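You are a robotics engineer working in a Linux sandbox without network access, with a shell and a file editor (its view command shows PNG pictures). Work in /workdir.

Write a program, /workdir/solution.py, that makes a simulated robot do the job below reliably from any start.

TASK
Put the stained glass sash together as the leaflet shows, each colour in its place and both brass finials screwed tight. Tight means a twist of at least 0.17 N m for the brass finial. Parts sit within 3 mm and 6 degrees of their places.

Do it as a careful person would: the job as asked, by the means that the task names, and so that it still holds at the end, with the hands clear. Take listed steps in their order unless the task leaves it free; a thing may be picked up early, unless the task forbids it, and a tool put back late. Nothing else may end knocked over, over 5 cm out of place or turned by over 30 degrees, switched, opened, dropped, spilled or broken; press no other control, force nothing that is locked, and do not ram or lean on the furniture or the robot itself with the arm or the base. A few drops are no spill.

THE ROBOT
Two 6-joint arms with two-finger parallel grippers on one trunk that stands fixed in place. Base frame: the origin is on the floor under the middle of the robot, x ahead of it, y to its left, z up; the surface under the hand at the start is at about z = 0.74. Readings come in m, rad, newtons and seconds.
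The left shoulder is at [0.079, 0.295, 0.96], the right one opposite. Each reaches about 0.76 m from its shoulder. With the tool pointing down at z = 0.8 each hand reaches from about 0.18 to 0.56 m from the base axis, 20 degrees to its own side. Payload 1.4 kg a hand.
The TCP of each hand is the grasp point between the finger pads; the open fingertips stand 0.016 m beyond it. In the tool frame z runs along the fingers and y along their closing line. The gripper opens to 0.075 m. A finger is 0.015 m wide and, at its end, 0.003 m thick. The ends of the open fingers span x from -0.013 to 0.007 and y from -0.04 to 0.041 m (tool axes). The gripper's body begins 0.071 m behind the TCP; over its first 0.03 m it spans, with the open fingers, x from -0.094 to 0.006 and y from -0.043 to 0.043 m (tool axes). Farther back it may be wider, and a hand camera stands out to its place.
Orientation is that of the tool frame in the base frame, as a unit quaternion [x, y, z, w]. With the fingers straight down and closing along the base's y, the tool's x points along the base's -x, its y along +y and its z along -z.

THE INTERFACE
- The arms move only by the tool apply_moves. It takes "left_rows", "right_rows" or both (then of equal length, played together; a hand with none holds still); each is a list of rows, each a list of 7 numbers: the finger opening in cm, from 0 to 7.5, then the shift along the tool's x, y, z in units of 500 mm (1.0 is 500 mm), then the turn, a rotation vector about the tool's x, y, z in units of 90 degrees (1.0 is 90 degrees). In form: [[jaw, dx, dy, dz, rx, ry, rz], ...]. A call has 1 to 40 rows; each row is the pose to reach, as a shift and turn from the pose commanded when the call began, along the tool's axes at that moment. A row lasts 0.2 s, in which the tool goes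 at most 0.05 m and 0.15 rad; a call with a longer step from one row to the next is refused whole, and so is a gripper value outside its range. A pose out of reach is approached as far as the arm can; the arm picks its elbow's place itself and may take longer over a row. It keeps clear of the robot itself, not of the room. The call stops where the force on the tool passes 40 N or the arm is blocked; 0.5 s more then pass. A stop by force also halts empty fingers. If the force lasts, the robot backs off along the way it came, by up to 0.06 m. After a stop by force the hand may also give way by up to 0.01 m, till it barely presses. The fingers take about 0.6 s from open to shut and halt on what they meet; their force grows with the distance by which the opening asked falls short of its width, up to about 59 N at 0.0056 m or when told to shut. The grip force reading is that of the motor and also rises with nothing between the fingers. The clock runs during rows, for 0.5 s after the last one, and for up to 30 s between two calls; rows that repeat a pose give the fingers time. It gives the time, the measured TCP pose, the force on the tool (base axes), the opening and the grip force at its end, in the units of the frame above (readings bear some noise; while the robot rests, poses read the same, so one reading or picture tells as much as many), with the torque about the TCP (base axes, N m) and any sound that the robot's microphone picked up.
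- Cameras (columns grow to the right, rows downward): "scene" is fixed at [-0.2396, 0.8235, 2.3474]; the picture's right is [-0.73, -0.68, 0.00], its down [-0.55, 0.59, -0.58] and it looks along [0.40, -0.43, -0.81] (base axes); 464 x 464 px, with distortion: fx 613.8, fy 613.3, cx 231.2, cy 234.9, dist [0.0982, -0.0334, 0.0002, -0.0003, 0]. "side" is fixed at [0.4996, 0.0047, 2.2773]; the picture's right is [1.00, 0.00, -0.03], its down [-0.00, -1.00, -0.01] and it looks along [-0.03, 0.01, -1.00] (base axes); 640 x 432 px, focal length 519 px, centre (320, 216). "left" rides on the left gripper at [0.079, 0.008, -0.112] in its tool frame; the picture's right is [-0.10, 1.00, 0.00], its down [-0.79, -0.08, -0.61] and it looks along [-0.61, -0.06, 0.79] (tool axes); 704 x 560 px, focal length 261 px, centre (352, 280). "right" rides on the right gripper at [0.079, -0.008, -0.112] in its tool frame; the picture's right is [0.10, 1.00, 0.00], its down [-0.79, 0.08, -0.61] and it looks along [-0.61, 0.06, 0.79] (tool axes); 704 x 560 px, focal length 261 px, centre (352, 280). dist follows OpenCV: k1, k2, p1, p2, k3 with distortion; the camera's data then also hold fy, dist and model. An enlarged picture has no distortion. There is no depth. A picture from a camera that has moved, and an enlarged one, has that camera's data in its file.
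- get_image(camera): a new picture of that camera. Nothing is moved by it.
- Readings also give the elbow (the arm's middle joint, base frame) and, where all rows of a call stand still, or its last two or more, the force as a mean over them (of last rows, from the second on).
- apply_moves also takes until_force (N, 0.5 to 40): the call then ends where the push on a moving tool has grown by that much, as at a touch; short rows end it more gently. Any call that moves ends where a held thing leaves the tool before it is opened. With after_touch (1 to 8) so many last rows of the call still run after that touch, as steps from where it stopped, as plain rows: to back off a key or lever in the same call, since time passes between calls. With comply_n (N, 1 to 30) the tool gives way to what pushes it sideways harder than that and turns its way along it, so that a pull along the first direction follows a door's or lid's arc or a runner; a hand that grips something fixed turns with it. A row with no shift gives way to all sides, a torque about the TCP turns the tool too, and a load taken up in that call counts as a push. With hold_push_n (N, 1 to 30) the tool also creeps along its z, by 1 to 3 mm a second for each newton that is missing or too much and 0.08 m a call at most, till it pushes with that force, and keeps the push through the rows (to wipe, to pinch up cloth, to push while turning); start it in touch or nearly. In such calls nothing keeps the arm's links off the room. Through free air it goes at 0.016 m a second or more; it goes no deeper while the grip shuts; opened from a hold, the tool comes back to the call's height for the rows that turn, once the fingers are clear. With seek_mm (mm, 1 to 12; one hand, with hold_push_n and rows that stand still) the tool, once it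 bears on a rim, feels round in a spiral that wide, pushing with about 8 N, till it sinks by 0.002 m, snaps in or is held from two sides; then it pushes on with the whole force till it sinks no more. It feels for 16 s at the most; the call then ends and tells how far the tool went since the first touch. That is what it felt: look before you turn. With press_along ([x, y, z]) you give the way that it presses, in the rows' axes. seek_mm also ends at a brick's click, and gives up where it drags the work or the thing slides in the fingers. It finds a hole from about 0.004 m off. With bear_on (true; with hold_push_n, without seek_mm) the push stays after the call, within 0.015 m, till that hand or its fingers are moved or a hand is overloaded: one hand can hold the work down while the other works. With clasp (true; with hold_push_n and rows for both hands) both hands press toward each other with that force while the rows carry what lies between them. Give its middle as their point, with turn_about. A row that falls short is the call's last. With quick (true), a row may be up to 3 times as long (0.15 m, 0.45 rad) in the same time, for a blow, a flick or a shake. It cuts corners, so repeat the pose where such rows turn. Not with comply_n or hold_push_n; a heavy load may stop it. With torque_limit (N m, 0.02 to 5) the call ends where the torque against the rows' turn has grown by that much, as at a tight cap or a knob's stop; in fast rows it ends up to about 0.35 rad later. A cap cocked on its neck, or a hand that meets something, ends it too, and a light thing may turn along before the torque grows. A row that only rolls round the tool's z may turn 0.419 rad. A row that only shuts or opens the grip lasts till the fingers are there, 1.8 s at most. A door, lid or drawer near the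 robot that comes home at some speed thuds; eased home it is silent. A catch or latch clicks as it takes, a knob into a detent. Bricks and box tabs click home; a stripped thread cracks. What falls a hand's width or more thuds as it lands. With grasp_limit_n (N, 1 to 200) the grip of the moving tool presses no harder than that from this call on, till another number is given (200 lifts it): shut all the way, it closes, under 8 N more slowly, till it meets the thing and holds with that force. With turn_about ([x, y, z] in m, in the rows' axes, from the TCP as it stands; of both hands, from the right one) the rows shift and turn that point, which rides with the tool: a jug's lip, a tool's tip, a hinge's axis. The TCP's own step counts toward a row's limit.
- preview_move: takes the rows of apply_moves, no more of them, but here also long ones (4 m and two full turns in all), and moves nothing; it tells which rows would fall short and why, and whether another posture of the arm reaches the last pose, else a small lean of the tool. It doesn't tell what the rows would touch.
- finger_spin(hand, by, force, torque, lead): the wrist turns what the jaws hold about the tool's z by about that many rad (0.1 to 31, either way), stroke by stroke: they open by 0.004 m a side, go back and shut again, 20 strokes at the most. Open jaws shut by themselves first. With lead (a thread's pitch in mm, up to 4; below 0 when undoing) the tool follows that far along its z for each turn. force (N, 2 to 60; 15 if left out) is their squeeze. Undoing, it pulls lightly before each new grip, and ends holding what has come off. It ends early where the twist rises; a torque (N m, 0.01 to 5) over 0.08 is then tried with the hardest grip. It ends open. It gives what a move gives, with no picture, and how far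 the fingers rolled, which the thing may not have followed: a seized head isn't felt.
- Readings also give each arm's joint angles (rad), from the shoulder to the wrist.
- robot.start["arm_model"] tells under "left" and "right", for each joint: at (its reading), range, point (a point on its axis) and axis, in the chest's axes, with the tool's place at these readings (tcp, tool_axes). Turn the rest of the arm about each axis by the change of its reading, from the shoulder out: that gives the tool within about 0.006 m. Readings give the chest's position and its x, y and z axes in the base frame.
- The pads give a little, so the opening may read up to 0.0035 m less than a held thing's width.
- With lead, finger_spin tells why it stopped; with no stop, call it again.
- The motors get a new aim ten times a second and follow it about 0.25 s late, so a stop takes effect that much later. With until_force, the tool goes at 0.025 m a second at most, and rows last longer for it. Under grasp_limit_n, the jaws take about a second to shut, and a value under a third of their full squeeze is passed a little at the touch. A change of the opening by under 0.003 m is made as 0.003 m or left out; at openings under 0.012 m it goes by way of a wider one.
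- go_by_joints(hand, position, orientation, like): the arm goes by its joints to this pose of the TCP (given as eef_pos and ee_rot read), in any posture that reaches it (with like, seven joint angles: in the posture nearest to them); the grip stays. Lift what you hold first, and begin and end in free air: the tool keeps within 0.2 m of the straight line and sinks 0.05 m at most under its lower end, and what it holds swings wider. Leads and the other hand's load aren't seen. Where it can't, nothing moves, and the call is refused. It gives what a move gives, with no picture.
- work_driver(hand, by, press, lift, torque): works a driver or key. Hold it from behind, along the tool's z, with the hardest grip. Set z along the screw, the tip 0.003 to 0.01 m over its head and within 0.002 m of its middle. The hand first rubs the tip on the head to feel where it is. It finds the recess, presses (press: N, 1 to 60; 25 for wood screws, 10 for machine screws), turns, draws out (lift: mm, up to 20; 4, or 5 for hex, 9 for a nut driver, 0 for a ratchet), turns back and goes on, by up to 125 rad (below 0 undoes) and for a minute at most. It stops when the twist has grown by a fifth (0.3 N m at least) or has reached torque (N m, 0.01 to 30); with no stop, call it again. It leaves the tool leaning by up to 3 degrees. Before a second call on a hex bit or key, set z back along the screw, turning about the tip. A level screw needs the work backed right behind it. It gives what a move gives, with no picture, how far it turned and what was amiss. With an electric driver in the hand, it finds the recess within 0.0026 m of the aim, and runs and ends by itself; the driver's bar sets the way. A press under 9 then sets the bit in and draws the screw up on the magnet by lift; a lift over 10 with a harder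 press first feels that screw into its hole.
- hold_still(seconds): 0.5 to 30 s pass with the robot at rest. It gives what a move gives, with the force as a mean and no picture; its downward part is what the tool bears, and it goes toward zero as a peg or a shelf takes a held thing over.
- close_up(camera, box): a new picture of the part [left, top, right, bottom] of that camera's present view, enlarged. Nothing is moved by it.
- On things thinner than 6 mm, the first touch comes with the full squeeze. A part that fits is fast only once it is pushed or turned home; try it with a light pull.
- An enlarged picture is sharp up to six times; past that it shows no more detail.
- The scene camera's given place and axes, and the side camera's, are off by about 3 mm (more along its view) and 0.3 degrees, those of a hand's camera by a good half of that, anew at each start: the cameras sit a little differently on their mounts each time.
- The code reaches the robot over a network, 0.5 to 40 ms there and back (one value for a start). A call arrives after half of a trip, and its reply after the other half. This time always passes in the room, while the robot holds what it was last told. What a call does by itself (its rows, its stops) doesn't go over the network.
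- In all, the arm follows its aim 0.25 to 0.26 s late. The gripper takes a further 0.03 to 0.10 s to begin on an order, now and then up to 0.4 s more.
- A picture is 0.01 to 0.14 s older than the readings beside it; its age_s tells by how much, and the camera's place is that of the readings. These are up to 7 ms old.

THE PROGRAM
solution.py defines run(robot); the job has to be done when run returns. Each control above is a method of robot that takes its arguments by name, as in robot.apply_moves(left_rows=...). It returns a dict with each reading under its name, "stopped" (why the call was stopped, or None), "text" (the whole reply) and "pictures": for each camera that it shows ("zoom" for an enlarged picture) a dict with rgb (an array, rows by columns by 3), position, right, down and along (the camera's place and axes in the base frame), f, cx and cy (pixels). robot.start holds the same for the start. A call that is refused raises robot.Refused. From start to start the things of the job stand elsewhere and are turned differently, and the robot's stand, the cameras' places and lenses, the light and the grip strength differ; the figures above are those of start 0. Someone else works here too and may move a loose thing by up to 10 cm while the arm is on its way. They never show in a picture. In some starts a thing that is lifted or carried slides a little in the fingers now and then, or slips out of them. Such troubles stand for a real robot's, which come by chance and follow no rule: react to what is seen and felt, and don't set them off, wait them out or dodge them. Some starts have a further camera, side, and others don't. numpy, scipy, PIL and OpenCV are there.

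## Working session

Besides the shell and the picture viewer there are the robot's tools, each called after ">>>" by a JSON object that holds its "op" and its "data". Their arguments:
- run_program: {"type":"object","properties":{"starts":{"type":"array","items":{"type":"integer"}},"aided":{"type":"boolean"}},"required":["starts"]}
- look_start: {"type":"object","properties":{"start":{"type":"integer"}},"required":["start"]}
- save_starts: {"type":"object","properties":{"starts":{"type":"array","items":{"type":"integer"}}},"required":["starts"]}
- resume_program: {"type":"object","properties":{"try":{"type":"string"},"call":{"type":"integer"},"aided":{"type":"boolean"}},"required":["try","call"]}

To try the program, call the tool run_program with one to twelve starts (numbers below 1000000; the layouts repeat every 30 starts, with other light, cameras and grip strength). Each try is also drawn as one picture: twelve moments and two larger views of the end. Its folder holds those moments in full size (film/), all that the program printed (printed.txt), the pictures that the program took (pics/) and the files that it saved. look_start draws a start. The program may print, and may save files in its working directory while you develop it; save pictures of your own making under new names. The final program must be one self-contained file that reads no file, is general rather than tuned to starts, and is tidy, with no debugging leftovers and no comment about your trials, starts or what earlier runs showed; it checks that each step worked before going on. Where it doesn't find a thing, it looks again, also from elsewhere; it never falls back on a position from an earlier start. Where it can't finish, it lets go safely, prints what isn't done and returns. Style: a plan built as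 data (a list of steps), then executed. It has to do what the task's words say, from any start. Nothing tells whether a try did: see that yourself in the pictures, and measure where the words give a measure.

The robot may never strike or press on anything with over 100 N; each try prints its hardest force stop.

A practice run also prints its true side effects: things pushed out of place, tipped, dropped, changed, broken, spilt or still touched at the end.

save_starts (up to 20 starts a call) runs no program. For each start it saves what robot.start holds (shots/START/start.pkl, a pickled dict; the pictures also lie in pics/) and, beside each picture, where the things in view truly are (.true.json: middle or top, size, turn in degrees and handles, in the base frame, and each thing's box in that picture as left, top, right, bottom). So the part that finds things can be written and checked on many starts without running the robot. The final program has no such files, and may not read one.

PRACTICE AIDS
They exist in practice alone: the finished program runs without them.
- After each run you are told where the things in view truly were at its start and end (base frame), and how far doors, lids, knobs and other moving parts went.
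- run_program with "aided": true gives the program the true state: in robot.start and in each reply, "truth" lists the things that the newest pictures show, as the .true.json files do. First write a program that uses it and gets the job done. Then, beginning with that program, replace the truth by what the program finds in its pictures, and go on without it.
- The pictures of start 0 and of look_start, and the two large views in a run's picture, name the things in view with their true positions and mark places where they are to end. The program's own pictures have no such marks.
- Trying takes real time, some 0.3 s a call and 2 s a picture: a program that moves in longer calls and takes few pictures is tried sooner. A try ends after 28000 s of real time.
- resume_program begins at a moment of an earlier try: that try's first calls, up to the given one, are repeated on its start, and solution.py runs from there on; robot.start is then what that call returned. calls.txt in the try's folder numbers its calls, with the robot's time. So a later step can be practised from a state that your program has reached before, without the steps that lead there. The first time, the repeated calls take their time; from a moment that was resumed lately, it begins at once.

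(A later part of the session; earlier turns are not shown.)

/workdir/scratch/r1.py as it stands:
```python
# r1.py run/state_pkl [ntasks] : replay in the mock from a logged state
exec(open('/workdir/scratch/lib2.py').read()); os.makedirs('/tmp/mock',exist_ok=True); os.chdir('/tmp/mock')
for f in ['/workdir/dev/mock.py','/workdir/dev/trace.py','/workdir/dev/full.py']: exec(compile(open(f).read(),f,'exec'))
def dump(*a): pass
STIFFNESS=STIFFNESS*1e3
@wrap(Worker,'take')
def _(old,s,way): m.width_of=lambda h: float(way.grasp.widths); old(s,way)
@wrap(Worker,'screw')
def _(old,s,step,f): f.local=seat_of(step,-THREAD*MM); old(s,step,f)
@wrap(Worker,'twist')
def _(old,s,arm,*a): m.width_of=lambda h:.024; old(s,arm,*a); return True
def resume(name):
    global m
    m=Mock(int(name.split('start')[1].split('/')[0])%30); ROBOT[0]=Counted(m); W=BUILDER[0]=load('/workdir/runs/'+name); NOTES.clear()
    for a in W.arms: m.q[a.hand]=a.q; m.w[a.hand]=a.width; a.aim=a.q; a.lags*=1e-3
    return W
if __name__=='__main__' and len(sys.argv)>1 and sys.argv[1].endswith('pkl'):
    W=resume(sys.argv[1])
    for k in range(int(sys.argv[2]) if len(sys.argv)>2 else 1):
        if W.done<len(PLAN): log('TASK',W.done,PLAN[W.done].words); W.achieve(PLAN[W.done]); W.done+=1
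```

```bash
cd /workdir && diff -ru bak_src_038 src | head -300; cat dev/build.sh; cat dev/full.py; cat scratch/sts.sh
```

```text
diff -ru bak_src_038/g_grasps.py src/g_grasps.py
--- bak_src_038/g_grasps.py	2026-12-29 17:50:30.347245821 +0000
+++ src/g_grasps.py	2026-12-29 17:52:03.341915996 +0000
@@ -31,6 +31,16 @@
     return angle, -angle, 180 + angle, 180 - angle
 
 
+def presses(kind, rest):
+    """Ways to bear on a lying part with shut fingers, in order to drag it. Slanted fingers reach past its middle, lest it roll."""
+    box, yaws = apply(rest, SHAPES[kind].box), range(0, 360, 15)
+    ways = joined(grasp_family(0, [0 * Z], (0, 15, 30, 45), yaws),
+                  grasp_family(0, [0 * Z], [0], yaws, (-60, -52, -40, 40, 52, 60), by=FINGERTIP - 0.013 * Z))
+    lowest = (apply(ways.poses, SHUT_HAND[:, :3])[..., 2] - SHUT_HAND[:, 3]).min(axis=1)
+    points = box.mean(axis=0) + np.outer(np.ptp(box[:, 2]) / 2 + 3.5 * MM - lowest, Z)
+    return Grasps(inverse(rest) @ shift(points) @ ways.poses, apply(inverse(rest), points), ways.widths, ways.widths, ways.costs, ~ways.rough)
+
+
 def make_grasps():
     stiles, shaft, tilts = grid((-134.5, 134.5), [0], (70, 105, 140)), grid([0], [0], (75, 95, 115, 135)), np.arange(-30, 51, 5)
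     slots, lying = (-RACK_PITCH, 0, RACK_PITCH), dict(by=FINGERTIP / 2, axes=FINIAL_LYING)
@@ -43,7 +53,6 @@
     pane = grasp_family(4, grid(np.arange(-24, 25, 3), [0], [54]), np.arange(-15, 41, 5), best_tilt=10)
     by_the_edges = [grasp_family(64, grid((-28, 0, 28), [0], [0.8 + 6.5 * abs(np.sin(tilt * DEG))]), [tilt], axes=RESTS["red pane"][0])
                     for tilt in tilts]
-    pressed = [grasp_family(0, [[0, 0, 8 + tilt / 10]], [tilt], range(0, 360, 20), axes=RESTS["red pane"][0]) for tilt in range(0, 51, 10)]
     rail = joined(grasp_family(30, grid(np.arange(-90, 91, 15), [0], [6]), np.arange(-20, 41, 10)),
                   grasp_family(30, grid((-60, 0, 60), [0], [10.5]), (-10, 10, 30), leans=(-20, -10, 10, 20), cost=1, rough_opening=46),
                   grasp_family(30, grid((-60, 0, 60), [0], [10]), (20, 35, 45), askew(20), (-14, 0, 14), cost=2, rough_opening=58),
@@ -73,8 +82,7 @@
         "rack": grasp_family(19.8, grid((-20, 0, 20), slots, [11]), np.arange(-20, 31, 10), leans=(-8, -4, 0, 4, 8)),
         "hooked pane": grasp_family(16, grid([0], slots, [56]), (0, 10), leans=(-30, -22, -14, 14, 22, 30), rough_opening=34),
         "standing pane": joined(pane, grasp_family(4, grid((-22, 22), [0], [48]), (-60, -52, -45, -38, -30, 30, 38, 45, 52, 60))),
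-        "lying pane": joined(*by_the_edges), "pressed pane": joined(*pressed)._replace(openings=np.zeros(108), rough=np.ones(108, bool)),
-        **{name + " pane": pane for name in GLASS}}
+        "lying pane": joined(*by_the_edges), **{name + " pane": pane for name in GLASS}}
 
 
 GRASPS = make_grasps()
diff -ru bak_src_038/i_plan.py src/i_plan.py
--- bak_src_038/i_plan.py	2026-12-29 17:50:30.347771181 +0000
+++ src/i_plan.py	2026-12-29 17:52:03.342390946 +0000
@@ -318,16 +318,18 @@
             return self.shelving(step, part, now) or putting(part, self.free_places(part, rest, [now]), ways_to_raise(part, rest)[0])
         return first_of(putting(holder, places_for(holder), in_hand=True) for holder in self.scene.all(SHELVES[part.kind]))
 
-    def dragging(self, part, now):
-        """A way to drag a pane that no hand can take to where one can."""
-        def taken_from(T):
-            return min(self.taking_costs(arm, part, grasps, {**now, part: T}, grasps.costs, 2).min() for arm in self.scene.arms)
+    def least_taking_cost(self, part, standing):
+        grasps = ways_to_raise(part, standing[part])[0] if part.kind in SHELVES else GRASPS[part.kind]
+        return min(self.taking_costs(arm, part, grasps, standing, grasps.costs, 2).min() for arm in self.scene.arms)
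+
+    def dragging(self, part, now, world):
+        """For a part that no hand can take in that world, a way to drag it to where one can."""
+        def taken_from(goal):
+            return self.least_taking_cost(part, {**now, part: at_rest(part.kind, goal)})
 
-        grasps = GRASPS["lying pane"]
-        if SHELVES.get(part.kind) != "rack" or np.isfinite(taken_from(now[part])):
+        if np.isfinite(self.least_taking_cost(part, world)):
             return None
-        return self.carrying(part, now, self.places_near(part, now, [0]), lambda goal: taken_from(at_rest(part.kind, goal)),
-                             GRASPS["pressed pane"], enough=5)
+        return self.carrying(part, now, self.places_near(part, now, [0]), taken_from, presses(part.kind, rest_of(part.kind, now[part])), 5)
 
     def station(self, rack, jobs, standing):
         """The nearest place for a rack from which its panes can be fitted with ease, or else the first few of them."""
@@ -420,10 +422,11 @@
             loose = part not in given_up and (not part.carrier or on_its_side(part, now[part]))
             if loose and (is_near(part, now, reserved, 0.014) or not self.fitting(step, part, later)):
                 move = self.raising(step, part, now) if part.kind in SHELVES else self.errand(step, part, now, later, reserved)
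+                move = move or self.dragging(part, now, {part: now[part]})
                 if not move:
                     given_up.add(part)
                     reserved.update(elbow_room(part, now[part]))
-                return move or self.next_move(site, jobs, now, targets, reserved, given_up) or self.dragging(part, now)
+                return move or self.next_move(site, jobs, now, targets, reserved, given_up) or self.dragging(part, now, now)
             later = {**later, part: site @ seat_of(step)}
         return first_of(self.heavy_move(body, goal, now) for body, goal in reversed(targets.items()))
 
#!/bin/sh
# usage: build.sh [extra files]  -> solution.py
cd /workdir; if [ $# -eq 0 ]; then cat src/[a-z]_*.py > solution.py; else cat src/[a-z]_*.py dev/devlib.py "$@" > solution.py; fi; python -m py_compile solution.py
RESUME=None; UPTO=99
_print=print; NOTES=[]
def print(*a,**k):
    if k: return _print(*a,**k)
    log('###',*a); e=sys.exc_info()[1]
    if e is not None:
        tb=traceback.extract_tb(e.__traceback__); log('    at',' > '.join(f.name for f in tb if f.name not in('_','<lambda>','achieve')))
        if not isinstance(e,Trouble): log(traceback.format_exc())
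        if not isinstance(e,(Trouble,)) or len(NOTES)>=14 or sum(n.split(':',1)[1]==str(e)[:60] for n in NOTES[-2:])==2-('no hand' in str(e)) and 'no hand' in NOTES[-1]+'no hand'*('no hand' not in str(e)): raise KeyboardInterrupt
        NOTES.append('%d:%s'%(ROBOT[0].n,str(e)[:60])); dump(BUILDER[0],'fail_%04d.pkl'%ROBOT[0].n)
BUILDER=[None]
def run(robot):
    ROBOT[0]=robot=Counted(robot)
    if RESUME: W=load(RESUME); robot.n=int(RESUME[-8:-4])
    else: W=Builder(robot); W.done=0
    BUILDER[0]=W
    try:
        while W.done<min(UPTO,len(PLAN)):
            dump(W,'state_%04d.pkl'%robot.n); log('TASK',W.done,PLAN[W.done].words)
            if not W.achieve(PLAN[W.done]): W.give_up(); break
            W.done+=1
        dump(W,'state_%04d.pkl'%robot.n)
    except (Exception,KeyboardInterrupt) as e: log(traceback.format_exc()); NOTES.append(repr(e.__context__ or e)[:80])
    log('END',W.done,STATS,'cpu',time.process_time()); _print('done',W.done,'of',len(PLAN),'troubles',len(NOTES),NOTES[-1:])
cat $* | sort -k1,1 -k2,2n | awk '$3!="OK" || ($6!="[]" && !($6~/dropped/ && $0!~/,/)) {print; next} {n++; t+=$5} END {print n" clean, mean cpu",t/(n+1e-9)}' | cut -c1-190 | tail -25
```

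```bash
cd /workdir && export OMP_NUM_THREADS=1 && cat scratch/st.py | head -70; (nohup python scratch/st.py rm 0:15 > scratch/out_a.txt 2>&1 &) ; (nohup python scratch/st.py rm 15:30 > scratch/out_b.txt 2>&1 &); echo started
```

```text
# st.py mode seeds : planner stress test in the mock. mode: r (real layout seed%30) | s (synthetic), + d (drop small) p (drop pane) u (drop upright)
import sys; MODE,SEEDS=sys.argv[1],sys.argv[2:]; sys.argv=sys.argv[:1]
exec(open('/workdir/scratch/r1.py').read()); os.makedirs('/workdir/scratch/st',exist_ok=True)
CAL=np.load('/workdir/scratch/calib.npy'); LAY=[]
for n in range(30):
    sc=Scene(Stub(n)); from_truth(sc,things(n)); LAY.append(sc)
def flat(kind,T): return apply(T,SHAPES[kind].skin)[:,:2]
def reach(T): return min(np.linalg.norm(T[:2,3]-arm_base(h)[:2]) for h in SIDE)
def survey(s):
    rg=np.random.default_rng(SEED); sc=s.scene; from_truth(sc,things(SEED%30))
    if 's' in MODE:
        loose=sorted([b for b in sc.bodies if not b.carrier],key=lambda b:['frame','rack','block','head rail','cross bar','finial'].index(b.kind))
        while True:
            placed=[]
            for b in loose:
                for _ in range(60):
                    c=[o for o in LAY[rg.integers(30)].all(b.kind) if b.kind!='rack' or o.pose()[1,3]*b.pose()[1,3]>0]; T=c[rg.integers(len(c))].pose()
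                    small=b.kind in('cross bar','finial'); T=shift([*T[:2,3]+rg.normal(0,.02 if small else .008,2),0])@turn(Z,rg.uniform(-3.2,3.2) if small else rg.normal(0,.06))@shift([*-T[:2,3],0])@T
                    p=flat(b.kind,T)
                    if reach(T)<.69 and p[:,0].min()>.21 and all(cdist(p,o).min()>.018 and (b.kind=='frame' or np.linalg.norm(p.mean(0)-o.mean(0))>.05) for o in placed): placed.append(p); b.local=T; break
                else: break
            else: break
    for a in s.arms: a.camera.local=a.camera.local
    for a,c in zip(s.arms,CAL[rg.integers(len(CAL),size=2),[0,1]]): sc.filter.mean[a.places]=c
    sc.table=ConvexHull(grid((.19,1.0),(-.68,.68))).equations
    s.missing=[]; s.frame=s.planner.frame=sc.all('frame')[0]
    for a in s.arms: s.travel(a,REST)
    s.rg=rg; s.todrop=None
    if 'd' in MODE: s.todrop=(rg.choice(['finial','cross bar','head rail']),rg.integers(2))
    if 'p' in MODE: s.todrop=('pane',rg.integers(6))
    if 'u' in MODE: s.todrop=('upright',rg.integers(2))
PLAN[0]=PLAN[0]._replace(action=survey)
@wrap(Hands,'travel')
def _(old,s,arm,goal,**k):
    b=s.scene.held(arm); q0=arm.q; old(s,arm,goal,**k)
    if b and getattr(s,'todrop',None) and s.todrop[0] in b.kind:
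        if s.todrop[1]: s.todrop=(s.todrop[0],s.todrop[1]-1); return
        s.todrop=None; rg=s.rg; rests=RESTS[b.kind]; st=s.scene.poses([b])
        for i in range(500):
            P=(arm.links(q0+rg.uniform(0,.8)*(arm.q-q0))[6]@b.relative())[:2,3]+rg.normal(0,.02+i*3e-4,2)
            T=at_rest(b.kind,shift([*P,0])@turn(Z,rg.uniform(-3.2,3.2))@rests[rg.integers(len(rests)) if rg.uniform()<.6 else 0])
            if gaps(apply(T,b.shape.skin)[None],0,st)[0]>.001 and flat(b.kind,T)[:,0].min()>.2: break
        b.put(None,T); b.jog(1,1); s.whereabouts.pop(b); arm.burden=[]; arm.grip(.03); log('DROPPED',b,xy(T),T[2,:3]); raise Trouble('dropped '+b.kind)
@wrap(Worker,'take')
def _(old,s,way):
    b=way.body; rg=s.rg
    if 'm' in MODE and not hasattr(s,'moved') and not b.carrier and b.kind in('finial','cross bar','head rail') and rg.uniform()<.2:
        now=s.scene.poses(); s.travel(way.arm,way.arm.solve(backed_off(b.pose()@way.grasp.poses,.045),margin=.7))
        for _ in range(50):
            a=rg.uniform(0,7); T=shift([*(rg.uniform(.05,.1)*np.array([np.cos(a),np.sin(a)])),0])@now[b]@inverse(rest_of(b.kind,now[b]))@turn(Z,rg.normal(0,.2))@rest_of(b.kind,now[b]); p=apply(T,b.shape.skin)
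            if gaps(p[None],0,without(now,b))[0]>.008 and s.scene.inside_table(p).min()>.01:
                s.moved=1; s.travel(way.arm,REST); b.put(None,T); b.jog(1,1); log('MOVED',b,xy(T)); raise Trouble('dropped/moved %s r%.0f'%(b.kind,100*reach(T)))
    old(s,way)
def dump(obj,name):
    if name.startswith('fail'): Pk(open('/workdir/scratch/st/%s%d_fail%d.pkl'%(MODE,SEED,len(NOTES)),'wb')).dump(obj)
    elif obj.done==1: Pk(open('/workdir/scratch/st/%s%d_start.pkl'%(MODE,SEED),'wb')).dump(obj)
ATTEMPTS=4; _p=_print
for SEED in (s for a in SEEDS for s in (range(*map(int,a.split(':'))) if ':' in a else [int(a)])):
    LOG=open('/workdir/scratch/st/%s%d.log'%(MODE,SEED),'w'); m=Mock(SEED%30); NOTES.clear(); t=time.process_time(); _print=lambda *a,**k: k and _p(*a,**k); run(m)
    _p(MODE,SEED,'OK' if BUILDER[0].done==len(PLAN) else 'FAIL@%d'%BUILDER[0].done,m.calls,'%.0fs'%(time.process_time()-t),[n.split(':',1)[-1][:45] for n in NOTES[:3]],flush=True)
started
```

```bash
cd /workdir && cat src/g_grasps.py src/h_hands.py
```

```text
# ---------------------------------------------------------------------------------------------------------------------
# Grasps: poses of the tool in a part's axes. A rough grasp isn't square to the part; it serves only to fetch it nearer.

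Grasps = namedtuple("Grasps", "poses points widths openings costs rough")
FINGERTIP, PADS = np.array([1.5, 0, 16]) * MM, np.zeros(3)
MASSES = {"frame": 0.38, "rail": 0.11, "upright": 0.04, "finial": 0.07, "bar": 0.01, "pane": 0.05, "block": 0.11}


def grasp_family(width, points, tilts, yaws=(0, 180), leans=(0,), best_tilt=0, by=FINGERTIP, cost=0.0, rough_opening=None,
                 axes=np.eye(4)):
    """Grasps that bring the tool's point 'by' to one of the points (mm); a tilt turns the fingers away from the camera."""
    angles = grid(yaws, tilts, leans)
    point, (yaw, tilt, lean) = np.repeat(points, len(angles), axis=0), np.tile(angles.T, len(points))
    poses = shift(point * MM) @ turn(Z, yaw * DEG) @ turn(X, lean * DEG) @ turn(Y, np.pi - tilt * DEG) @ shift(-by)
    each = np.ones(len(poses))
    return Grasps(inverse(axes) @ poses, apply(inverse(axes), point * MM), width * MM * each, min((rough_opening or width + 16) * MM, OPEN) * each,
                  cost + ((tilt - best_tilt) / 45) ** 2 + (lean / 12) ** 2, each * bool(rough_opening) > 0)


def joined(*families):
    return Grasps(*map(np.concatenate, zip(*families)))


def chosen(grasps, which):
    return Grasps(*(field[which] for field in grasps))


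def askew(angle):
    return angle, -angle, 180 + angle, 180 - angle


def presses(kind, rest):
    """Ways to bear on a lying part with shut fingers, in order to drag it. Slanted fingers reach past its middle, lest it roll."""
    box, yaws = apply(rest, SHAPES[kind].box), range(0, 360, 15)
    ways = joined(grasp_family(0, [0 * Z], (0, 15, 30, 45), yaws),
                  grasp_family(0, [0 * Z], [0], yaws, (-60, -52, -40, 40, 52, 60), by=FINGERTIP - 0.013 * Z))
    lowest = (apply(ways.poses, SHUT_HAND[:, :3])[..., 2] - SHUT_HAND[:, 3]).min(axis=1)
    points = box.mean(axis=0) + np.outer(np.ptp(box[:, 2]) / 2 + 3.5 * MM - lowest, Z)
    return Grasps(inverse(rest) @ shift(points) @ ways.poses, apply(inverse(rest), points), ways.widths, ways.widths, ways.costs, ~ways.rough)


def make_grasps():
    stiles, shaft, tilts = grid((-134.5, 134.5), [0], (70, 105, 140)), grid([0], [0], (75, 95, 115, 135)), np.arange(-30, 51, 5)
    slots, lying = (-RACK_PITCH, 0, RACK_PITCH), dict(by=FINGERTIP / 2, axes=FINIAL_LYING)
    upright, *lying_upright = (joined(grasp_family(24, shaft, angles, best_tilt=best, by=by),
                                      grasp_family(20, shaft, angles, (90, 270), best_tilt=best, by=by, cost=0.1))
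                               for angles, best, by in ((np.arange(-55, 56, 10), 25, PADS), (np.arange(60, 131, 10), 80, 0.75 * FINGERTIP),
                                                        (np.arange(-130, -59, 10), -50, 0.75 * FINGERTIP)))
    by_the_ends = [grasp_family(65.7, points, (-50, -36, 36, 44, 50, 52, 54, 55, 68), (90, 270), cost=5, rough_opening=75, axes=turn(Z, yaw) @ rest)
                   for points, rest in zip(([[0, -8, 7], [0, -8.5, 10]], [[0, -5, 16]]), RESTS["cross bar"]) for yaw in (0, np.pi)]
    pane = grasp_family(4, grid(np.arange(-24, 25, 3), [0], [54]), np.arange(-15, 41, 5), best_tilt=10)
    by_the_edges = [grasp_family(64, grid((-28, 0, 28), [0], [0.8 + 6.5 * abs(np.sin(tilt * DEG))]), [tilt], axes=RESTS["red pane"][0])
                    for tilt in tilts]
    rail = joined(grasp_family(30, grid(np.arange(-90, 91, 15), [0], [6]), np.arange(-20, 41, 10)),
                  grasp_family(30, grid((-60, 0, 60), [0], [10.5]), (-10, 10, 30), leans=(-20, -10, 10, 20), cost=1, rough_opening=46),
                  grasp_family(30, grid((-60, 0, 60), [0], [10]), (20, 35, 45), askew(20), (-14, 0, 14), cost=2, rough_opening=58),
                  grasp_family(30, grid((-60, 0, 60), [0], [11]), (35, 45), askew(35), (-8, 0, 8), cost=4, rough_opening=72),
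                  grasp_family(20, grid(np.arange(-90, 91, 30), [0], [20]), np.arange(-20, 41, 10), rough_opening=35, axes=RESTS["head rail"][1]))
    return {
        "upright": upright, "lying upright": joined(*lying_upright),
        "cross bar": joined(grasp_family(20, grid(np.arange(-18, 19, 6), [0], [7.5]), tilts, best_tilt=10),
                            grasp_family(20, [[0, 0, 7.5]], tilts[2::2], leans=(-17, -9, 9, 17), cost=1, rough_opening=33),
                            grasp_family(20, [[0, 0, 7.5]], tilts[6::2], askew(20), (-9, 0, 9), cost=2, rough_opening=46),
                            grasp_family(20, [[0, 0, 7]], tilts[6::2], askew(40), cost=4, rough_opening=66),
                            grasp_family(20, grid((-26, 26), [0], [9]), (-35, -25, 35, 45, 50, 53), cost=2, rough_opening=36),
                            grasp_family(14, [[0, 0, 8]], tilts, rough_opening=30, axes=RESTS["cross bar"][1]), *by_the_ends),
        "block": grasp_family(60, grid([0], (-30, 0, 30), [10]), np.arange(-20, 41, 10), (90, 270)),
        "head rail": rail._replace(costs=rail.costs + 15 * np.abs(rail.points[:, 0])),
        "finial": joined(grasp_family(24, [[0, 0, 5.5]], [0], np.arange(0, 360, 30)),
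                         grasp_family(24, [[0, 0, 9]], (-20, 20, 30, 40), np.arange(0, 360, 30), by=FINGERTIP / 2),
                         grasp_family(24, [[0, 0, 15]], tilts, **lying),
                         grasp_family(24, [[0, 0, 17]], tilts[::2], leans=(-22, -11, 11, 22), rough_opening=36, **lying),
                         grasp_family(24, [[0, 0, 15]], tilts, askew(15), cost=1, rough_opening=44, **lying),
                         grasp_family(24, [[0, 0, 16]], tilts[6::2], askew(20), (-12, 12), cost=1, rough_opening=44, **lying),
                         grasp_family(24, [[0, 0, 15]], tilts, askew(30), cost=2, rough_opening=46, **lying),
                         grasp_family(32, [[8.5, 0, 15]], tilts, (90, 270), cost=3, rough_opening=52, **lying)),
        "frame": joined(grasp_family(40, grid(np.arange(-30, 31, 15), [0], [13]), np.arange(-10, 31, 10)),
                        grasp_family(27, stiles, np.arange(-10, 71, 10), (90, 270), best_tilt=30, by=PADS, cost=0.5),
                        grasp_family(24, stiles, np.arange(0, 71, 10), best_tilt=30, by=PADS, cost=3)),
        "rack": grasp_family(19.8, grid((-20, 0, 20), slots, [11]), np.arange(-20, 31, 10), leans=(-8, -4, 0, 4, 8)),
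        "hooked pane": grasp_family(16, grid([0], slots, [56]), (0, 10), leans=(-30, -22, -14, 14, 22, 30), rough_opening=34),
        "standing pane": joined(pane, grasp_family(4, grid((-22, 22), [0], [48]), (-60, -52, -45, -38, -30, 30, 38, 45, 52, 60))),
        "lying pane": joined(*by_the_edges), **{name + " pane": pane for name in GLASS}}


GRASPS = make_grasps()
FINIAL_GRASP = GRASPS["finial"].poses[0]


def posture_costs(q):
    """Grows near the ends of the joints; infinite for postures out of reach."""
    tight = np.maximum(0, [0.75 - q[..., 2], 4 * (q[..., 3] - 1.42), np.abs(q[..., 5]) - 1.75])
    return np.nan_to_num(2 * tight.sum(axis=0), nan=np.inf, posinf=np.inf)


# ---------------------------------------------------------------------------------------------------------------------
# Looking and moving about.

REST = np.array([-0.6, -0.1, 1.3, 1.45, np.pi / 2, 0])
TRAVEL_PACE = 0.042


class Lost(Trouble):
    def __init__(self, body):
        super().__init__(f"the {body} isn't where it was")
        self.body = body


def corners(*bodies):
    return np.vstack([apply(body.pose(), body.shape.box) for body in bodies])


def in_sight(scene, view, points):
    """Whether most of these points lie in a view, with nothing known before them."""
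    rays = points - view.camera.pose()[:3, 3]
    return np.mean(view.shows(*view.project(points)) & (scene.cast(view.camera, rays)[0] > 0.9)) > 0.75


def share_in_sight(eye, points, balls, standing):
    """The share of the points that neither the balls nor, from some way off, the standing bodies hide from the eye."""
    rays = points - eye - 0.05 * unit(points - eye)
    hits = [body.shape.rough.hits(apply(inverse(T), [eye])[0], rays @ T[:3, :3]) for body, T in standing.items()]
    return np.mean(np.min([ball_hits(eye, points - eye, balls), *hits], axis=0) > 1)


def unsettle(body, mm):
    """Allows that a body has shifted by about so many mm: between the fingers, with its holder, or on the table."""
    if isinstance(body.carrier, Arm):
        body.loosen(doubt([mm, 0.1 * mm, mm], [0.2 * mm, 1.2 * mm, 0.2 * mm]), inverse(body.relative()))
    elif body.carrier:
        body.loosen(doubt([0.3, 0.2, 0.1], 0.2) * max(1, mm))
        unsettle(body.carrier, mm)
    else:
        body.jog(mm, min(mm * 0.05 / body.shape.radius, 30))


def other_poses(body):
    """How else a body may be where it was, each way with its doubt: slid down in the fingers, stuck higher up in its holder,
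    or, if it is a lying finial, resting another way."""
    local, radius, centre = body.relative(), body.shape.radius, shift(body.shape.centre)
    if isinstance(body.carrier, Arm):
        down = unit(body.carrier.pose()[2, :3] * [-1, 0, -1])
        return [(shift(slip * down) @ local, doubt(0.3, 0.3)) for slip in np.arange(6 * MM, min(0.045, 0.6 * radius), 6 * MM)]
    if body.carrier:
        slants = centre @ turn(Y, np.array([0, -20, 20][:3 if body.kind == "cross bar" else 1]) * DEG) @ inverse(centre)
        return [(shift(rise * Z) @ local @ slant, doubt([0.7, 0.3, 4], [0.7, 0.3 / radius, 0.5]))
                for rise in np.arange(8, 41, 8) * MM for slant in slants]
    if body.kind == "finial" and local[2, 2] < 0.5:
        flat = local @ inverse(rest_of("finial", local))
        return [(T, doubt(0, 0)) for rest in RESTS["finial"][:2] for T in flat @ turn(Z, [0, np.pi]) @ rest if not np.allclose(T, local, atol=0.05)]
    return []


def bore_evidence(scene, view, finial):
    """End on, a finial's outline is the same either way round. Where its base should show: from -1 to 1, whether the bore does."""
    T, eye = finial.pose(), view.camera.pose()[:3, 3]
    rings = apply(T, lathe([(r, 0) for r in (2.5, 3.5, 5, 7)], sides=24) * MM)
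    if unit(T[:3, 3] - eye) @ T[:3, 2] < 0.5 or not in_sight(scene, view, rings):
        return 0.0
    bore, chamfer, base, beyond = np.log(at_points(view, view.rgb[..., 0], rings, 0) + 15.0).reshape(4, -1)
    step = np.median(np.maximum(np.abs(bore - base), np.abs(chamfer - base)))
    return np.clip(step / (np.median(np.abs(beyond - base)) + 0.03) / 2 - 2, -1, 1)


class Hands:
    def __init__(self, robot):
        self.robot, self.scene = robot, Scene(robot)
        self.arms = self.scene.arms

    def picture(self, camera, points=None, border=0.02):
        """A view from a camera, enlarged to the points and a border round them."""
        whole = camera.whole
        corner, size = np.zeros(2), whole.size
        if points is not None:
            pixels, depths = whole.project(points)
            reach = border * whole.f / max(depths.min(), 0.05)
            low, high = np.clip([pixels.min(axis=0) - reach, pixels.max(axis=0) + reach], 0, whole.size)
            size = whole.size * np.clip(np.max((high - low) / whole.size), 1 / 6, 1)
            corner = np.clip((low + high - size) / 2, 0, whole.size - size)
        if size[0] > 0.8 * whole.size[0]:
            reply, name = self.robot.get_image(camera=camera.kind), camera.kind
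        else:
            reply, name = self.robot.close_up(camera=camera.kind, box=np.r_[corner, corner + size].astype(int).tolist()), "zoom"
        return View(reply["pictures"][name], camera)

    def locate(self, bodies, arms, spots=None, leeway=0.7, needed=1.0, hidden=False):
        """Looks at bodies, or at spots of them, and corrects the model. They are expected to have shifted by a leeway (mm);
        failing that, farther, or the cameras aren't quite where they seem, or the first body has taken another pose.
        That one has to be seen, unless it may be hidden; the others may always lie out of sight."""
        scene, first = self.scene, bodies[0]
        views = [self.picture(arm.camera, spot) for arm in arms for spot in spots or [corners(*bodies)]]
        before, tried, ambiguous = scene.save(), [], first.kind == "finial" and not first.carrier
        for mm, astray, other in [(leeway, [], ()), (4, [], ()), (leeway, arms, ()), (11, [], ()), *[(4, [], way) for way in other_poses(first)]]:
            if other:
                first.put(first.carrier, *other)
            for body in bodies:
                unsettle(body, mm)
            for arm in astray:
                arm.mistrust()
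            supports = fit(scene, views, scene.bodies)
            shares = [certainty(supports, body) if body in supports or body is first and (tried or not hidden) else 2.1 for body in bodies]
            merit = np.mean(shares) + 2 * np.mean(list(supports.values()) or [0]) - 0.1 * min(len(tried), 3) - 0.2 * bool(astray)
            if ambiguous:
                evidence = sum(bore_evidence(scene, view, first) for view in views)
                merit, shares[0] = merit + 1.5 * evidence, shares[0] * (evidence > -0.7)
            tried.append((merit - 9 * (min(shares) < needed), shares, scene.save()))
            scene.restore(before)
            if min(shares) > 2 and np.median(list(supports.values()) or [1]) > SEEN_WELL and not ambiguous:
                break
        _, shares, after = max(tried, key=lambda result: result[0])
        if min(shares) < needed:
            raise Lost(bodies[np.argmin(shares)])
        scene.restore(after)

    def travel(self, arm, goal, alone=False):
        """Goes to a posture through free air; the other arm makes way if it has to."""
        other = arm.other
        if np.isnan(goal).any():
            raise Trouble(f"the {arm} can't reach that far")
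        if np.abs(goal - arm.q).max() < 0.02:
            return
        if arm.astray or np.abs(arm.lags.mean(axis=0)).max() > 0.004 and not self.scene.held(arm):
            arm.resume()
        way = np.linspace(arm.q, goal, 8)[1:]
        if not alone and arm_gaps(arm, way, other.balls()).min() < ARMS_APART + 0.045 and not self.scene.held(other):
            try:
                self.travel(other, REST, alone=True)
            except NoWay:
                self.travel(arm, REST, alone=True)
                self.travel(other, REST, alone=True)
        arm.follow(find_path(self.scene, arm, goal), TRAVEL_PACE)

    def withdraw(self, arm, way):
        """Backs an open hand off in a straight line till nothing is between its fingers."""
        tools = shift(np.arange(0.02, 0.15, 0.01)[:, None] * way) @ arm.pose()
        q = arm.solve(tools, margin=0.4)
        reached = ~np.isnan(q).any(axis=1)
        if reached.any():
            clear = hand_gaps(arm, q[reached], 0, self.scene.poses()) > 0.015
            arm.glide(tools[reached][clear.argmax() if clear.any() else -1])

    def watch(self, arm, points, busy=(), along=None, farthest=0.42):
        """Brings a hand's camera to where it sees the points, best along a line, clear of the other arm's busy postures."""
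        scene, other, target = self.scene, arm.other, points.mean(axis=0)
        heading, dip, distance, roll, aside = grid(np.arange(0, 360, 15) * DEG, np.array([15, 30, 45, 60, 80]) * DEG,
                                                   (0.25, 0.3, 0.35, farthest), (-0.9, -0.45, 0, 0.45, 0.9), (0, 15 * DEG)).T
        eyes = shift(target) @ turn(Z, heading) @ turn(Y, np.pi / 2 + dip) @ shift(-distance[:, None] * Z)
        q = arm.solve(eyes @ turn(Z, roll) @ turn(Y, aside) @ shift(-arm.camera.local[:3, 3]), margin=1.5)
        q = np.vstack([q[~np.isnan(q).any(axis=1)], arm.q])
        cameras = arm.links(q)[:, 6] @ arm.camera.local
        sights = apply(inverse(cameras), [target])[:, 0]
        costs = 3 * np.linalg.norm(sights, axis=1) + 0.15 * np.linalg.norm(q - arm.q, axis=1) + 0.2 * np.any(q != arm.q, axis=1)
        costs[(unit(sights) @ unit(np.array([0, -0.45, 1])) < 0.93) | (sights[:, 2] < 0.17)] = np.inf
        if along is not None:
            costs += 2 * (1 - (unit(target - cameras[:, :3, 3]) @ along) ** 2)
        hiding, standing, barred = other.balls(), scene.poses(), 0
        balls = np.vstack([hiding, *[other.balls(posture) for posture in busy if not np.isnan(posture).any()]])
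        screens = {body: T for body, T in standing.items() if np.linalg.norm(body.centre() - target) > body.shape.radius}
        for k in np.argsort(costs)[:np.isfinite(costs).sum()]:
            if (arm_gaps(arm, q[k][None], balls)[0] > ARMS_APART + 0.005 and share_in_sight(cameras[k, :3, 3], points, hiding, screens) > 0.7
                    and hand_gaps(arm, q[k][None], arm.width, standing)[0] > 0.02):
                with contextlib.suppress(NoWay):
                    self.travel(arm, q[k], alone=True)
                    return [arm]
                barred += 1
                if barred > 2:
                    break
        return []

    def watch_any(self, body):
        """Brings the cameras of the free hands to where they see a body."""
        return [eye for arm in self.arms if not self.scene.held(arm) for eye in self.watch(arm, corners(body), farthest=0.5)]
```

```bash
cd /workdir && sed -n 1,260p src/i_plan.py
```

```text
# ---------------------------------------------------------------------------------------------------------------------
# The steps of the leaflet. A part's seat lies at x along the frame and z above the table. The other numbers are heights
# over the seat: at 'entry' the part first meets the frame, at 'inside' it can't catch on anything any more, and from
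# 'fall' on it may be let go, where the wedge-shaped fingers can't follow it down between the uprights. All in mm.
# A finial's seat is the start of its thread.

Step = namedtuple("Step", "kind x z entry inside fall")
RAIL_SURFACE, THREAD = STILE_TOP + 20, 5.8
STEPS = [
    *[Step("upright", x, 9, 17, 9, 0) for x in (-MORTISE_X, MORTISE_X)],
    *[Step(colour + " pane", x, 26, 137, 129, 48) for colour, x in (("blue", BAY_X), ("red", 0), ("blue", -BAY_X))],
    *[Step("cross bar", x, 86.7, 76.3, 68, 30) for x in (-BAY_X, 0, BAY_X)],
    *[Step(colour + " pane", x, 97.4, 65.6, 58, 0) for colour, x in (("yellow", BAY_X), ("green", 0), ("yellow", -BAY_X))],
    Step("head rail", 0, STILE_TOP, 32, 3.5, 0),
    *[Step("finial", x, RAIL_SURFACE + THREAD, 6.2, 2.7, 0) for x in (-STUD_X, STUD_X)],
]
SHELVING = Step("any part", 0, 0, 16, 7, 0)


def seat_of(step, height=0.0):
    return shift([step.x * MM, 0, step.z * MM + height])


def twists_of(kind):
    """The turns about the upright axis that leave a part as it is."""
    return turn(Z, np.arange(0, 360, 15 if kind == "finial" else 180) * DEG)


# ---------------------------------------------------------------------------------------------------------------------
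# Planning, on tables of poses: which hand takes a part and how, and what has to be moved first to bring it in reach.

Carry = namedtuple("Carry", "body arm grasp goal cost holder", defaults=[None])
Placed = namedtuple("Placed", "shape name")
LEAST_GAPS = np.array([2.5, 2.5, 1, -0.5]) * MM
LEVEL_LOADS, FIXTURES = ("frame", "rack"), ("rack", "block", "leaflet")
ON_ITS_SIDE = shift(38 * MM * Z) @ turn(Z, [0, 0, np.pi, np.pi]) @ turn(Y, 2 * [np.pi / 2, -np.pi / 2]) @ shift(-32 * MM * Z)
SHELVES = {"upright": "block", **{name + " pane": "rack" for name in GLASS}}


def first_of(ways):
    return next(filter(None, ways), None)


def cost_of(way):
    return way.cost if way else np.inf


def on_its_side(part, T):
    return SHELVES.get(part.kind) == "rack" and abs(T[2, 0]) > 0.9


def ways_to_raise(part, T):
    """The grasps for a fallen part and its stances in a slot. A pane can be pinched off the table only by its long edges,
    and so comes to stand on a short one; from there it can be turned by a corner."""
    if part.kind == "upright":
        return GRASPS["lying upright"], twists_of(part.kind)
    return (GRASPS["lying pane"], ON_ITS_SIDE) if abs(T[2, 1]) > 0.8 else (GRASPS["standing pane"], twists_of(part.kind))


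def slides(body, grasp):
    """Whether a load is slid over the table: the grasp couldn't hold it level, or shut fingers only bear on it."""
    return grasp.widths < (0.025 if body.kind in LEVEL_LOADS else 1 * MM)


def stays_level(body, grasp):
    return body.kind in LEVEL_LOADS or slides(body, grasp)


def arrives(move, site):
    return np.allclose(move.goal[:3, 3], site[:3, 3])


def ways_to_lay(kind, T):
    """The rests in which a part may be set down, the better first. A bar on its side can be turned far enough to fall flat."""
    rest = rest_of(kind, T)
    if kind == "finial" and rest[2, 2] < -0.1:
        return [FINIAL_LYING, rest]
    if kind in ("cross bar", "head rail") and abs(rest[2, 2]) < 0.5:
        return [*turn(X, np.array([15, 42]) * DEG * rest[2, 1]), rest]
    return [rest]


def lift_of(body):
    return 0.024 if isinstance(body.carrier, Body) else 0.008


def riders(standing, body):
    """A body and what it carries, as far as the plan hasn't taken that off."""
    return [b for b, T in standing.items() if b is body or isinstance(b, Body) and b.rides_on(body)
            and np.allclose(inverse(standing[body]) @ T, inverse(body.pose()) @ b.pose(), atol=0.01)]


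def moved(standing, body, T):
    """The poses after a body has been put at T, along with what it carries."""
    return {**standing, **{b: T @ inverse(standing[body]) @ standing[b] for b in riders(standing, body)}}


def without(standing, *bodies):
    gone = [b for body in bodies for b in riders(standing, body)]
    return {b: T for b, T in standing.items() if b not in gone}


def swept(body, start, goal):
    """The room that a body needs to slide from one pose to another."""
    return {Placed(body.shape, (body, k)): T for k, T in enumerate(between(start, goal, 5))}


def elbow_room(body, T):
    """The room that a hand needs round a small part."""
    spot = shift([*apply(T, [body.shape.centre])[0, :2], TABLE_Z])
    return {Placed(SHAPES["rack"], (body, k)): spot @ turn(Z, k * np.pi / 2) for k in (0, 1)}


def is_near(body, standing, others, distance):
    return gaps(apply(standing[body], body.shape.skin)[None], 0, others)[0] < distance


def built_before(step):
    """The frame and the parts that are in it when a step begins, in the frame's axes."""
    return {Placed(SHAPES["frame"], None): np.eye(4), **{Placed(SHAPES[s.kind], s): seat_of(s) for s in STEPS[:STEPS.index(step)]}}


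def lowest_heights(step, grasps, opening):
    """For each grasp (in the seat's axes), how near to the seat the hand can bring the part; infinite if not near enough."""
    heights = np.r_[np.arange(0, step.fall + 1, 2), np.linspace(step.fall + 8, step.entry + 20, 3)] * MM
    built, hand = built_before(step), hand_balls(opening)
    free = np.ones(len(grasps), bool)
    lowest = np.full(len(grasps), np.inf)
    for height in heights[::-1]:
        free[free] = gaps(apply(seat_of(step, height) @ grasps[free], hand[:, :3]), hand[:, 3], built) > 1.5 * MM
        lowest[free & (height <= step.fall * MM)] = height
    return lowest


def stroke_angles(arm, seat):
    """The longest clockwise run of angles, 200 degrees at the most, at which a hand can hold a finial on its stud."""
    angles = np.arange(360, -360, -5) * DEG
    q = arm.solve(seat @ shift([[-THREAD * MM * Z], [0.03 * Z]]) @ turn(Z, angles) @ FINIAL_GRASP)
    able = np.flatnonzero(np.isfinite(posture_costs(q)).all(axis=0))
    run = max(np.split(able, np.flatnonzero(np.diff(able) > 1) + 1), key=len)
    spare = max(0, len(run) - 41) // 2
    return angles[run[spare:len(run) - spare]]


class Planner:
    """Its variety is raised after a failure, so that other ways get their turn; its least gap is lowered where it finds no way."""

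    def __init__(self, scene, frame):
        self.scene, self.frame, self.falls, self.seats, self.site = scene, frame, {}, {}, np.eye(4)
        self.random, self.variety, self.least_gap = np.random.default_rng(0), 0.0, LEAST_GAPS[0]

    def reach_costs(self, arm, T, grasps, standing, lift, costs, enough):
        """Adds to each grasp's cost that of taking or leaving a body at T, and of lifting it from there. The cheapest grasps are
        checked till enough of them are found free; the cost of all others is infinite."""
        tools, checked = T @ grasps.poses, np.full(len(costs), np.inf)
        able = np.flatnonzero(np.isfinite(costs) & (tools[:, 2, 2] < -0.3))
        out = way_out(tools[able])
        q = arm.solve(shift(np.array([0 * out, 0.02 * out, 0.045 * out, 0 * out + lift * Z])) @ tools[able])
        costs = costs[able] + posture_costs(q).max(axis=0)
        order = np.argsort(costs)[:np.isfinite(costs).sum()]
        for k in np.split(order, range(enough, len(order), 30)):
            for postures in (q[:1], q[1:]):
                if len(k):
                    openings = np.tile(grasps.openings[able[k]], len(postures))
                    gap = hand_gaps(arm, postures[:, k].reshape(-1, 6), openings, standing, 2 * MM).reshape(-1, len(k)).min(axis=0)
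                    costs[k] += 150 * np.maximum(0, 6 * MM - gap)
                    k = k[gap > self.least_gap]
            checked[able[k]] = costs[k]
            if np.isfinite(checked).sum() >= enough:
                break
        return checked

    def taking_costs(self, arm, body, grasps, standing, costs, enough):
        costs = costs + self.random.uniform(0, self.variety, len(costs))
        return self.reach_costs(arm, standing[body], grasps, standing, lift_of(body), costs, enough)

    def seat_costs(self, arm, step, site):
        """The cost of each twist and grasp of the part for setting it into the frame at that site."""
        grasps = GRASPS[step.kind]
        poses, square = twists_of(step.kind)[:, None] @ grasps.poses, ~grasps.rough
        if step not in self.falls:
            self.falls[step] = np.full(poses.shape[:2], np.inf)
            falls = lowest_heights(step, poses[:, square].reshape(-1, 4, 4), grasps.widths[square].max() + 4 * MM)
            self.falls[step][:, square] = falls.reshape(len(poses), -1)
        if not np.array_equal(site, self.site):
            self.site, self.seats = site, {}
        if (arm, step) not in self.seats:
            liking = {"upright": 8 * grasps.points[:, 2], "finial": grasps.poses[:, 2, 2] + 1}
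            costs = grasps.costs + liking.get(step.kind, 0) + 80 * self.falls[step]
            able = np.isfinite(costs)
            heights = np.array([self.falls[step][able], np.full(able.sum(), (step.entry + 22) * MM)])
            q = arm.solve(site @ shift(heights[..., None] * Z) @ seat_of(step) @ poses[able], margin=1.3)
            costs[able] += posture_costs(q).max(axis=0) + 0.1 * np.nan_to_num(np.abs(q[0, :, 4] - np.pi / 2))
            self.seats[arm, step] = costs
        return self.seats[arm, step]

    def fitting(self, step, part, standing):
        """The best way to take a part and set it into the frame, or None."""
        site, grasps, twists, ways = standing[self.frame], GRASPS[part.kind], twists_of(part.kind), []
        for arm in self.scene.arms:
            costs = self.seat_costs(arm, step, site)
            least = costs.min(axis=0)
            costs = costs + self.taking_costs(arm, part, grasps, standing, least, 4) - np.where(np.isfinite(least), least, 0)
            twist, k = np.unravel_index(np.argsort(costs, axis=None)[:min(16, np.isfinite(costs).sum())], costs.shape)
            if len(k):
                q = arm.solve(site @ seat_of(step, step.entry * MM) @ twists[twist] @ grasps.poses[k], margin=0)
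                free = hand_gaps(arm, q, grasps.widths[k], without(standing, part)) > 0
                ways += [Carry(part, arm, chosen(grasps, j), seat_of(step) @ twists[i], costs[i, j], self.frame)
                         for i, j in zip(twist[free], k[free])]
        return min(ways, key=lambda way: way.cost, default=None)

    def level_path(self, arm, body, grasp, standing, goal):
        """Poses along which a heavy body can be carried level to the goal, or None."""
        start, others = standing[body], without(standing, body)
        load, step, share = load_points(self.scene, body), as_twist(inverse(start) @ goal), np.linspace(0, 1, 25)
        leads = (1, 2, 0.5) if abs(step[5]) > 0.3 else (1,)
        for height, lead in itertools.product((0.001,) if slides(body, grasp) else (0.008, 0.045, 0.07, 0.1), leads):
            poses = shift(height * Z) @ start @ shift(np.outer(share, step[:3])) @ turn(Z, share ** lead * step[5])
            q = arm.solve(poses @ grasp.poses)
            if np.isnan(q).any() or np.abs(np.diff(q, axis=0)).max() > 0.5:
                continue
            room = np.minimum(gaps(apply(poses, load), 0, others), hand_gaps(arm, q, grasp.widths, others, 0.02))
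            growth = 0.03 * share * (body.kind in LEVEL_LOADS)
            if np.all(room > np.minimum(0.012, np.minimum(room[0] + growth, room[-1] + growth[::-1]) - 3 * MM)):
                return poses
        return None

    def carrying(self, body, standing, goals, worth=lambda goal: 0, grasps=None, enough=1):
        """The best way to carry a body to one of the first few goals that will do; worth(goal) is the cost of leaving it there."""
        grasps, takes, found = grasps or GRASPS[body.kind], [], []
        for arm in self.scene.arms:
            costs = self.taking_costs(arm, body, grasps, standing, grasps.costs, 40)
            able = np.flatnonzero(np.isfinite(costs))
            if len(able) and len(goals):
                q = arm.solve(goals[:, None] @ grasps.poses[able[::1 + len(able) * len(goals) // 8000]])
                takes.append((arm, costs, np.isfinite(posture_costs(q)).any(axis=1)))
        for k in np.flatnonzero(np.any([reach for _, _, reach in takes] or [[False]], axis=0))[:50]:
            after, ways = moved(standing, body, goals[k]), []
            for arm, costs, reach in takes:
                total = self.reach_costs(arm, goals[k], grasps, after, 0.02, costs, 6) if reach[k] else []
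                ways += [Carry(body, arm, chosen(grasps, j), goals[k], total[j]) for j in np.flatnonzero(np.isfinite(total))]
            further = worth(goals[k]) if ways else np.inf
            for way in sorted(ways, key=lambda way: way.cost)[:8] if np.isfinite(further) else []:
                if not stays_level(body, way.grasp) or self.level_path(way.arm, body, way.grasp, standing, way.goal) is not None:
                    found.append(way._replace(cost=way.cost + further))
                    break
            if len(found) >= enough:
                break
        return min(found, key=lambda way: way.cost, default=None)

    def free_places(self, body, rest, worlds):
        spots = grid(np.arange(0.24, 0.62, 0.02), np.arange(-0.56, 0.57, 0.02), [TABLE_Z - apply(rest, body.shape.skin)[:, 2].min()])
        return self.handy(body, (shift(spots) @ turn(Z, self.random.uniform(0, 2 * np.pi, (4, len(spots))))).reshape(-1, 4, 4) @ rest, worlds)

    def places_near(self, body, standing, yaws):
        x, y, yaw = grid(*[np.arange(-0.1, 0.11, 0.02)] * 2, yaws).T
        return self.handy(body, shift(np.column_stack([x, y, 0 * x])) @ standing[body] @ turn(Z, yaw), [standing])
```

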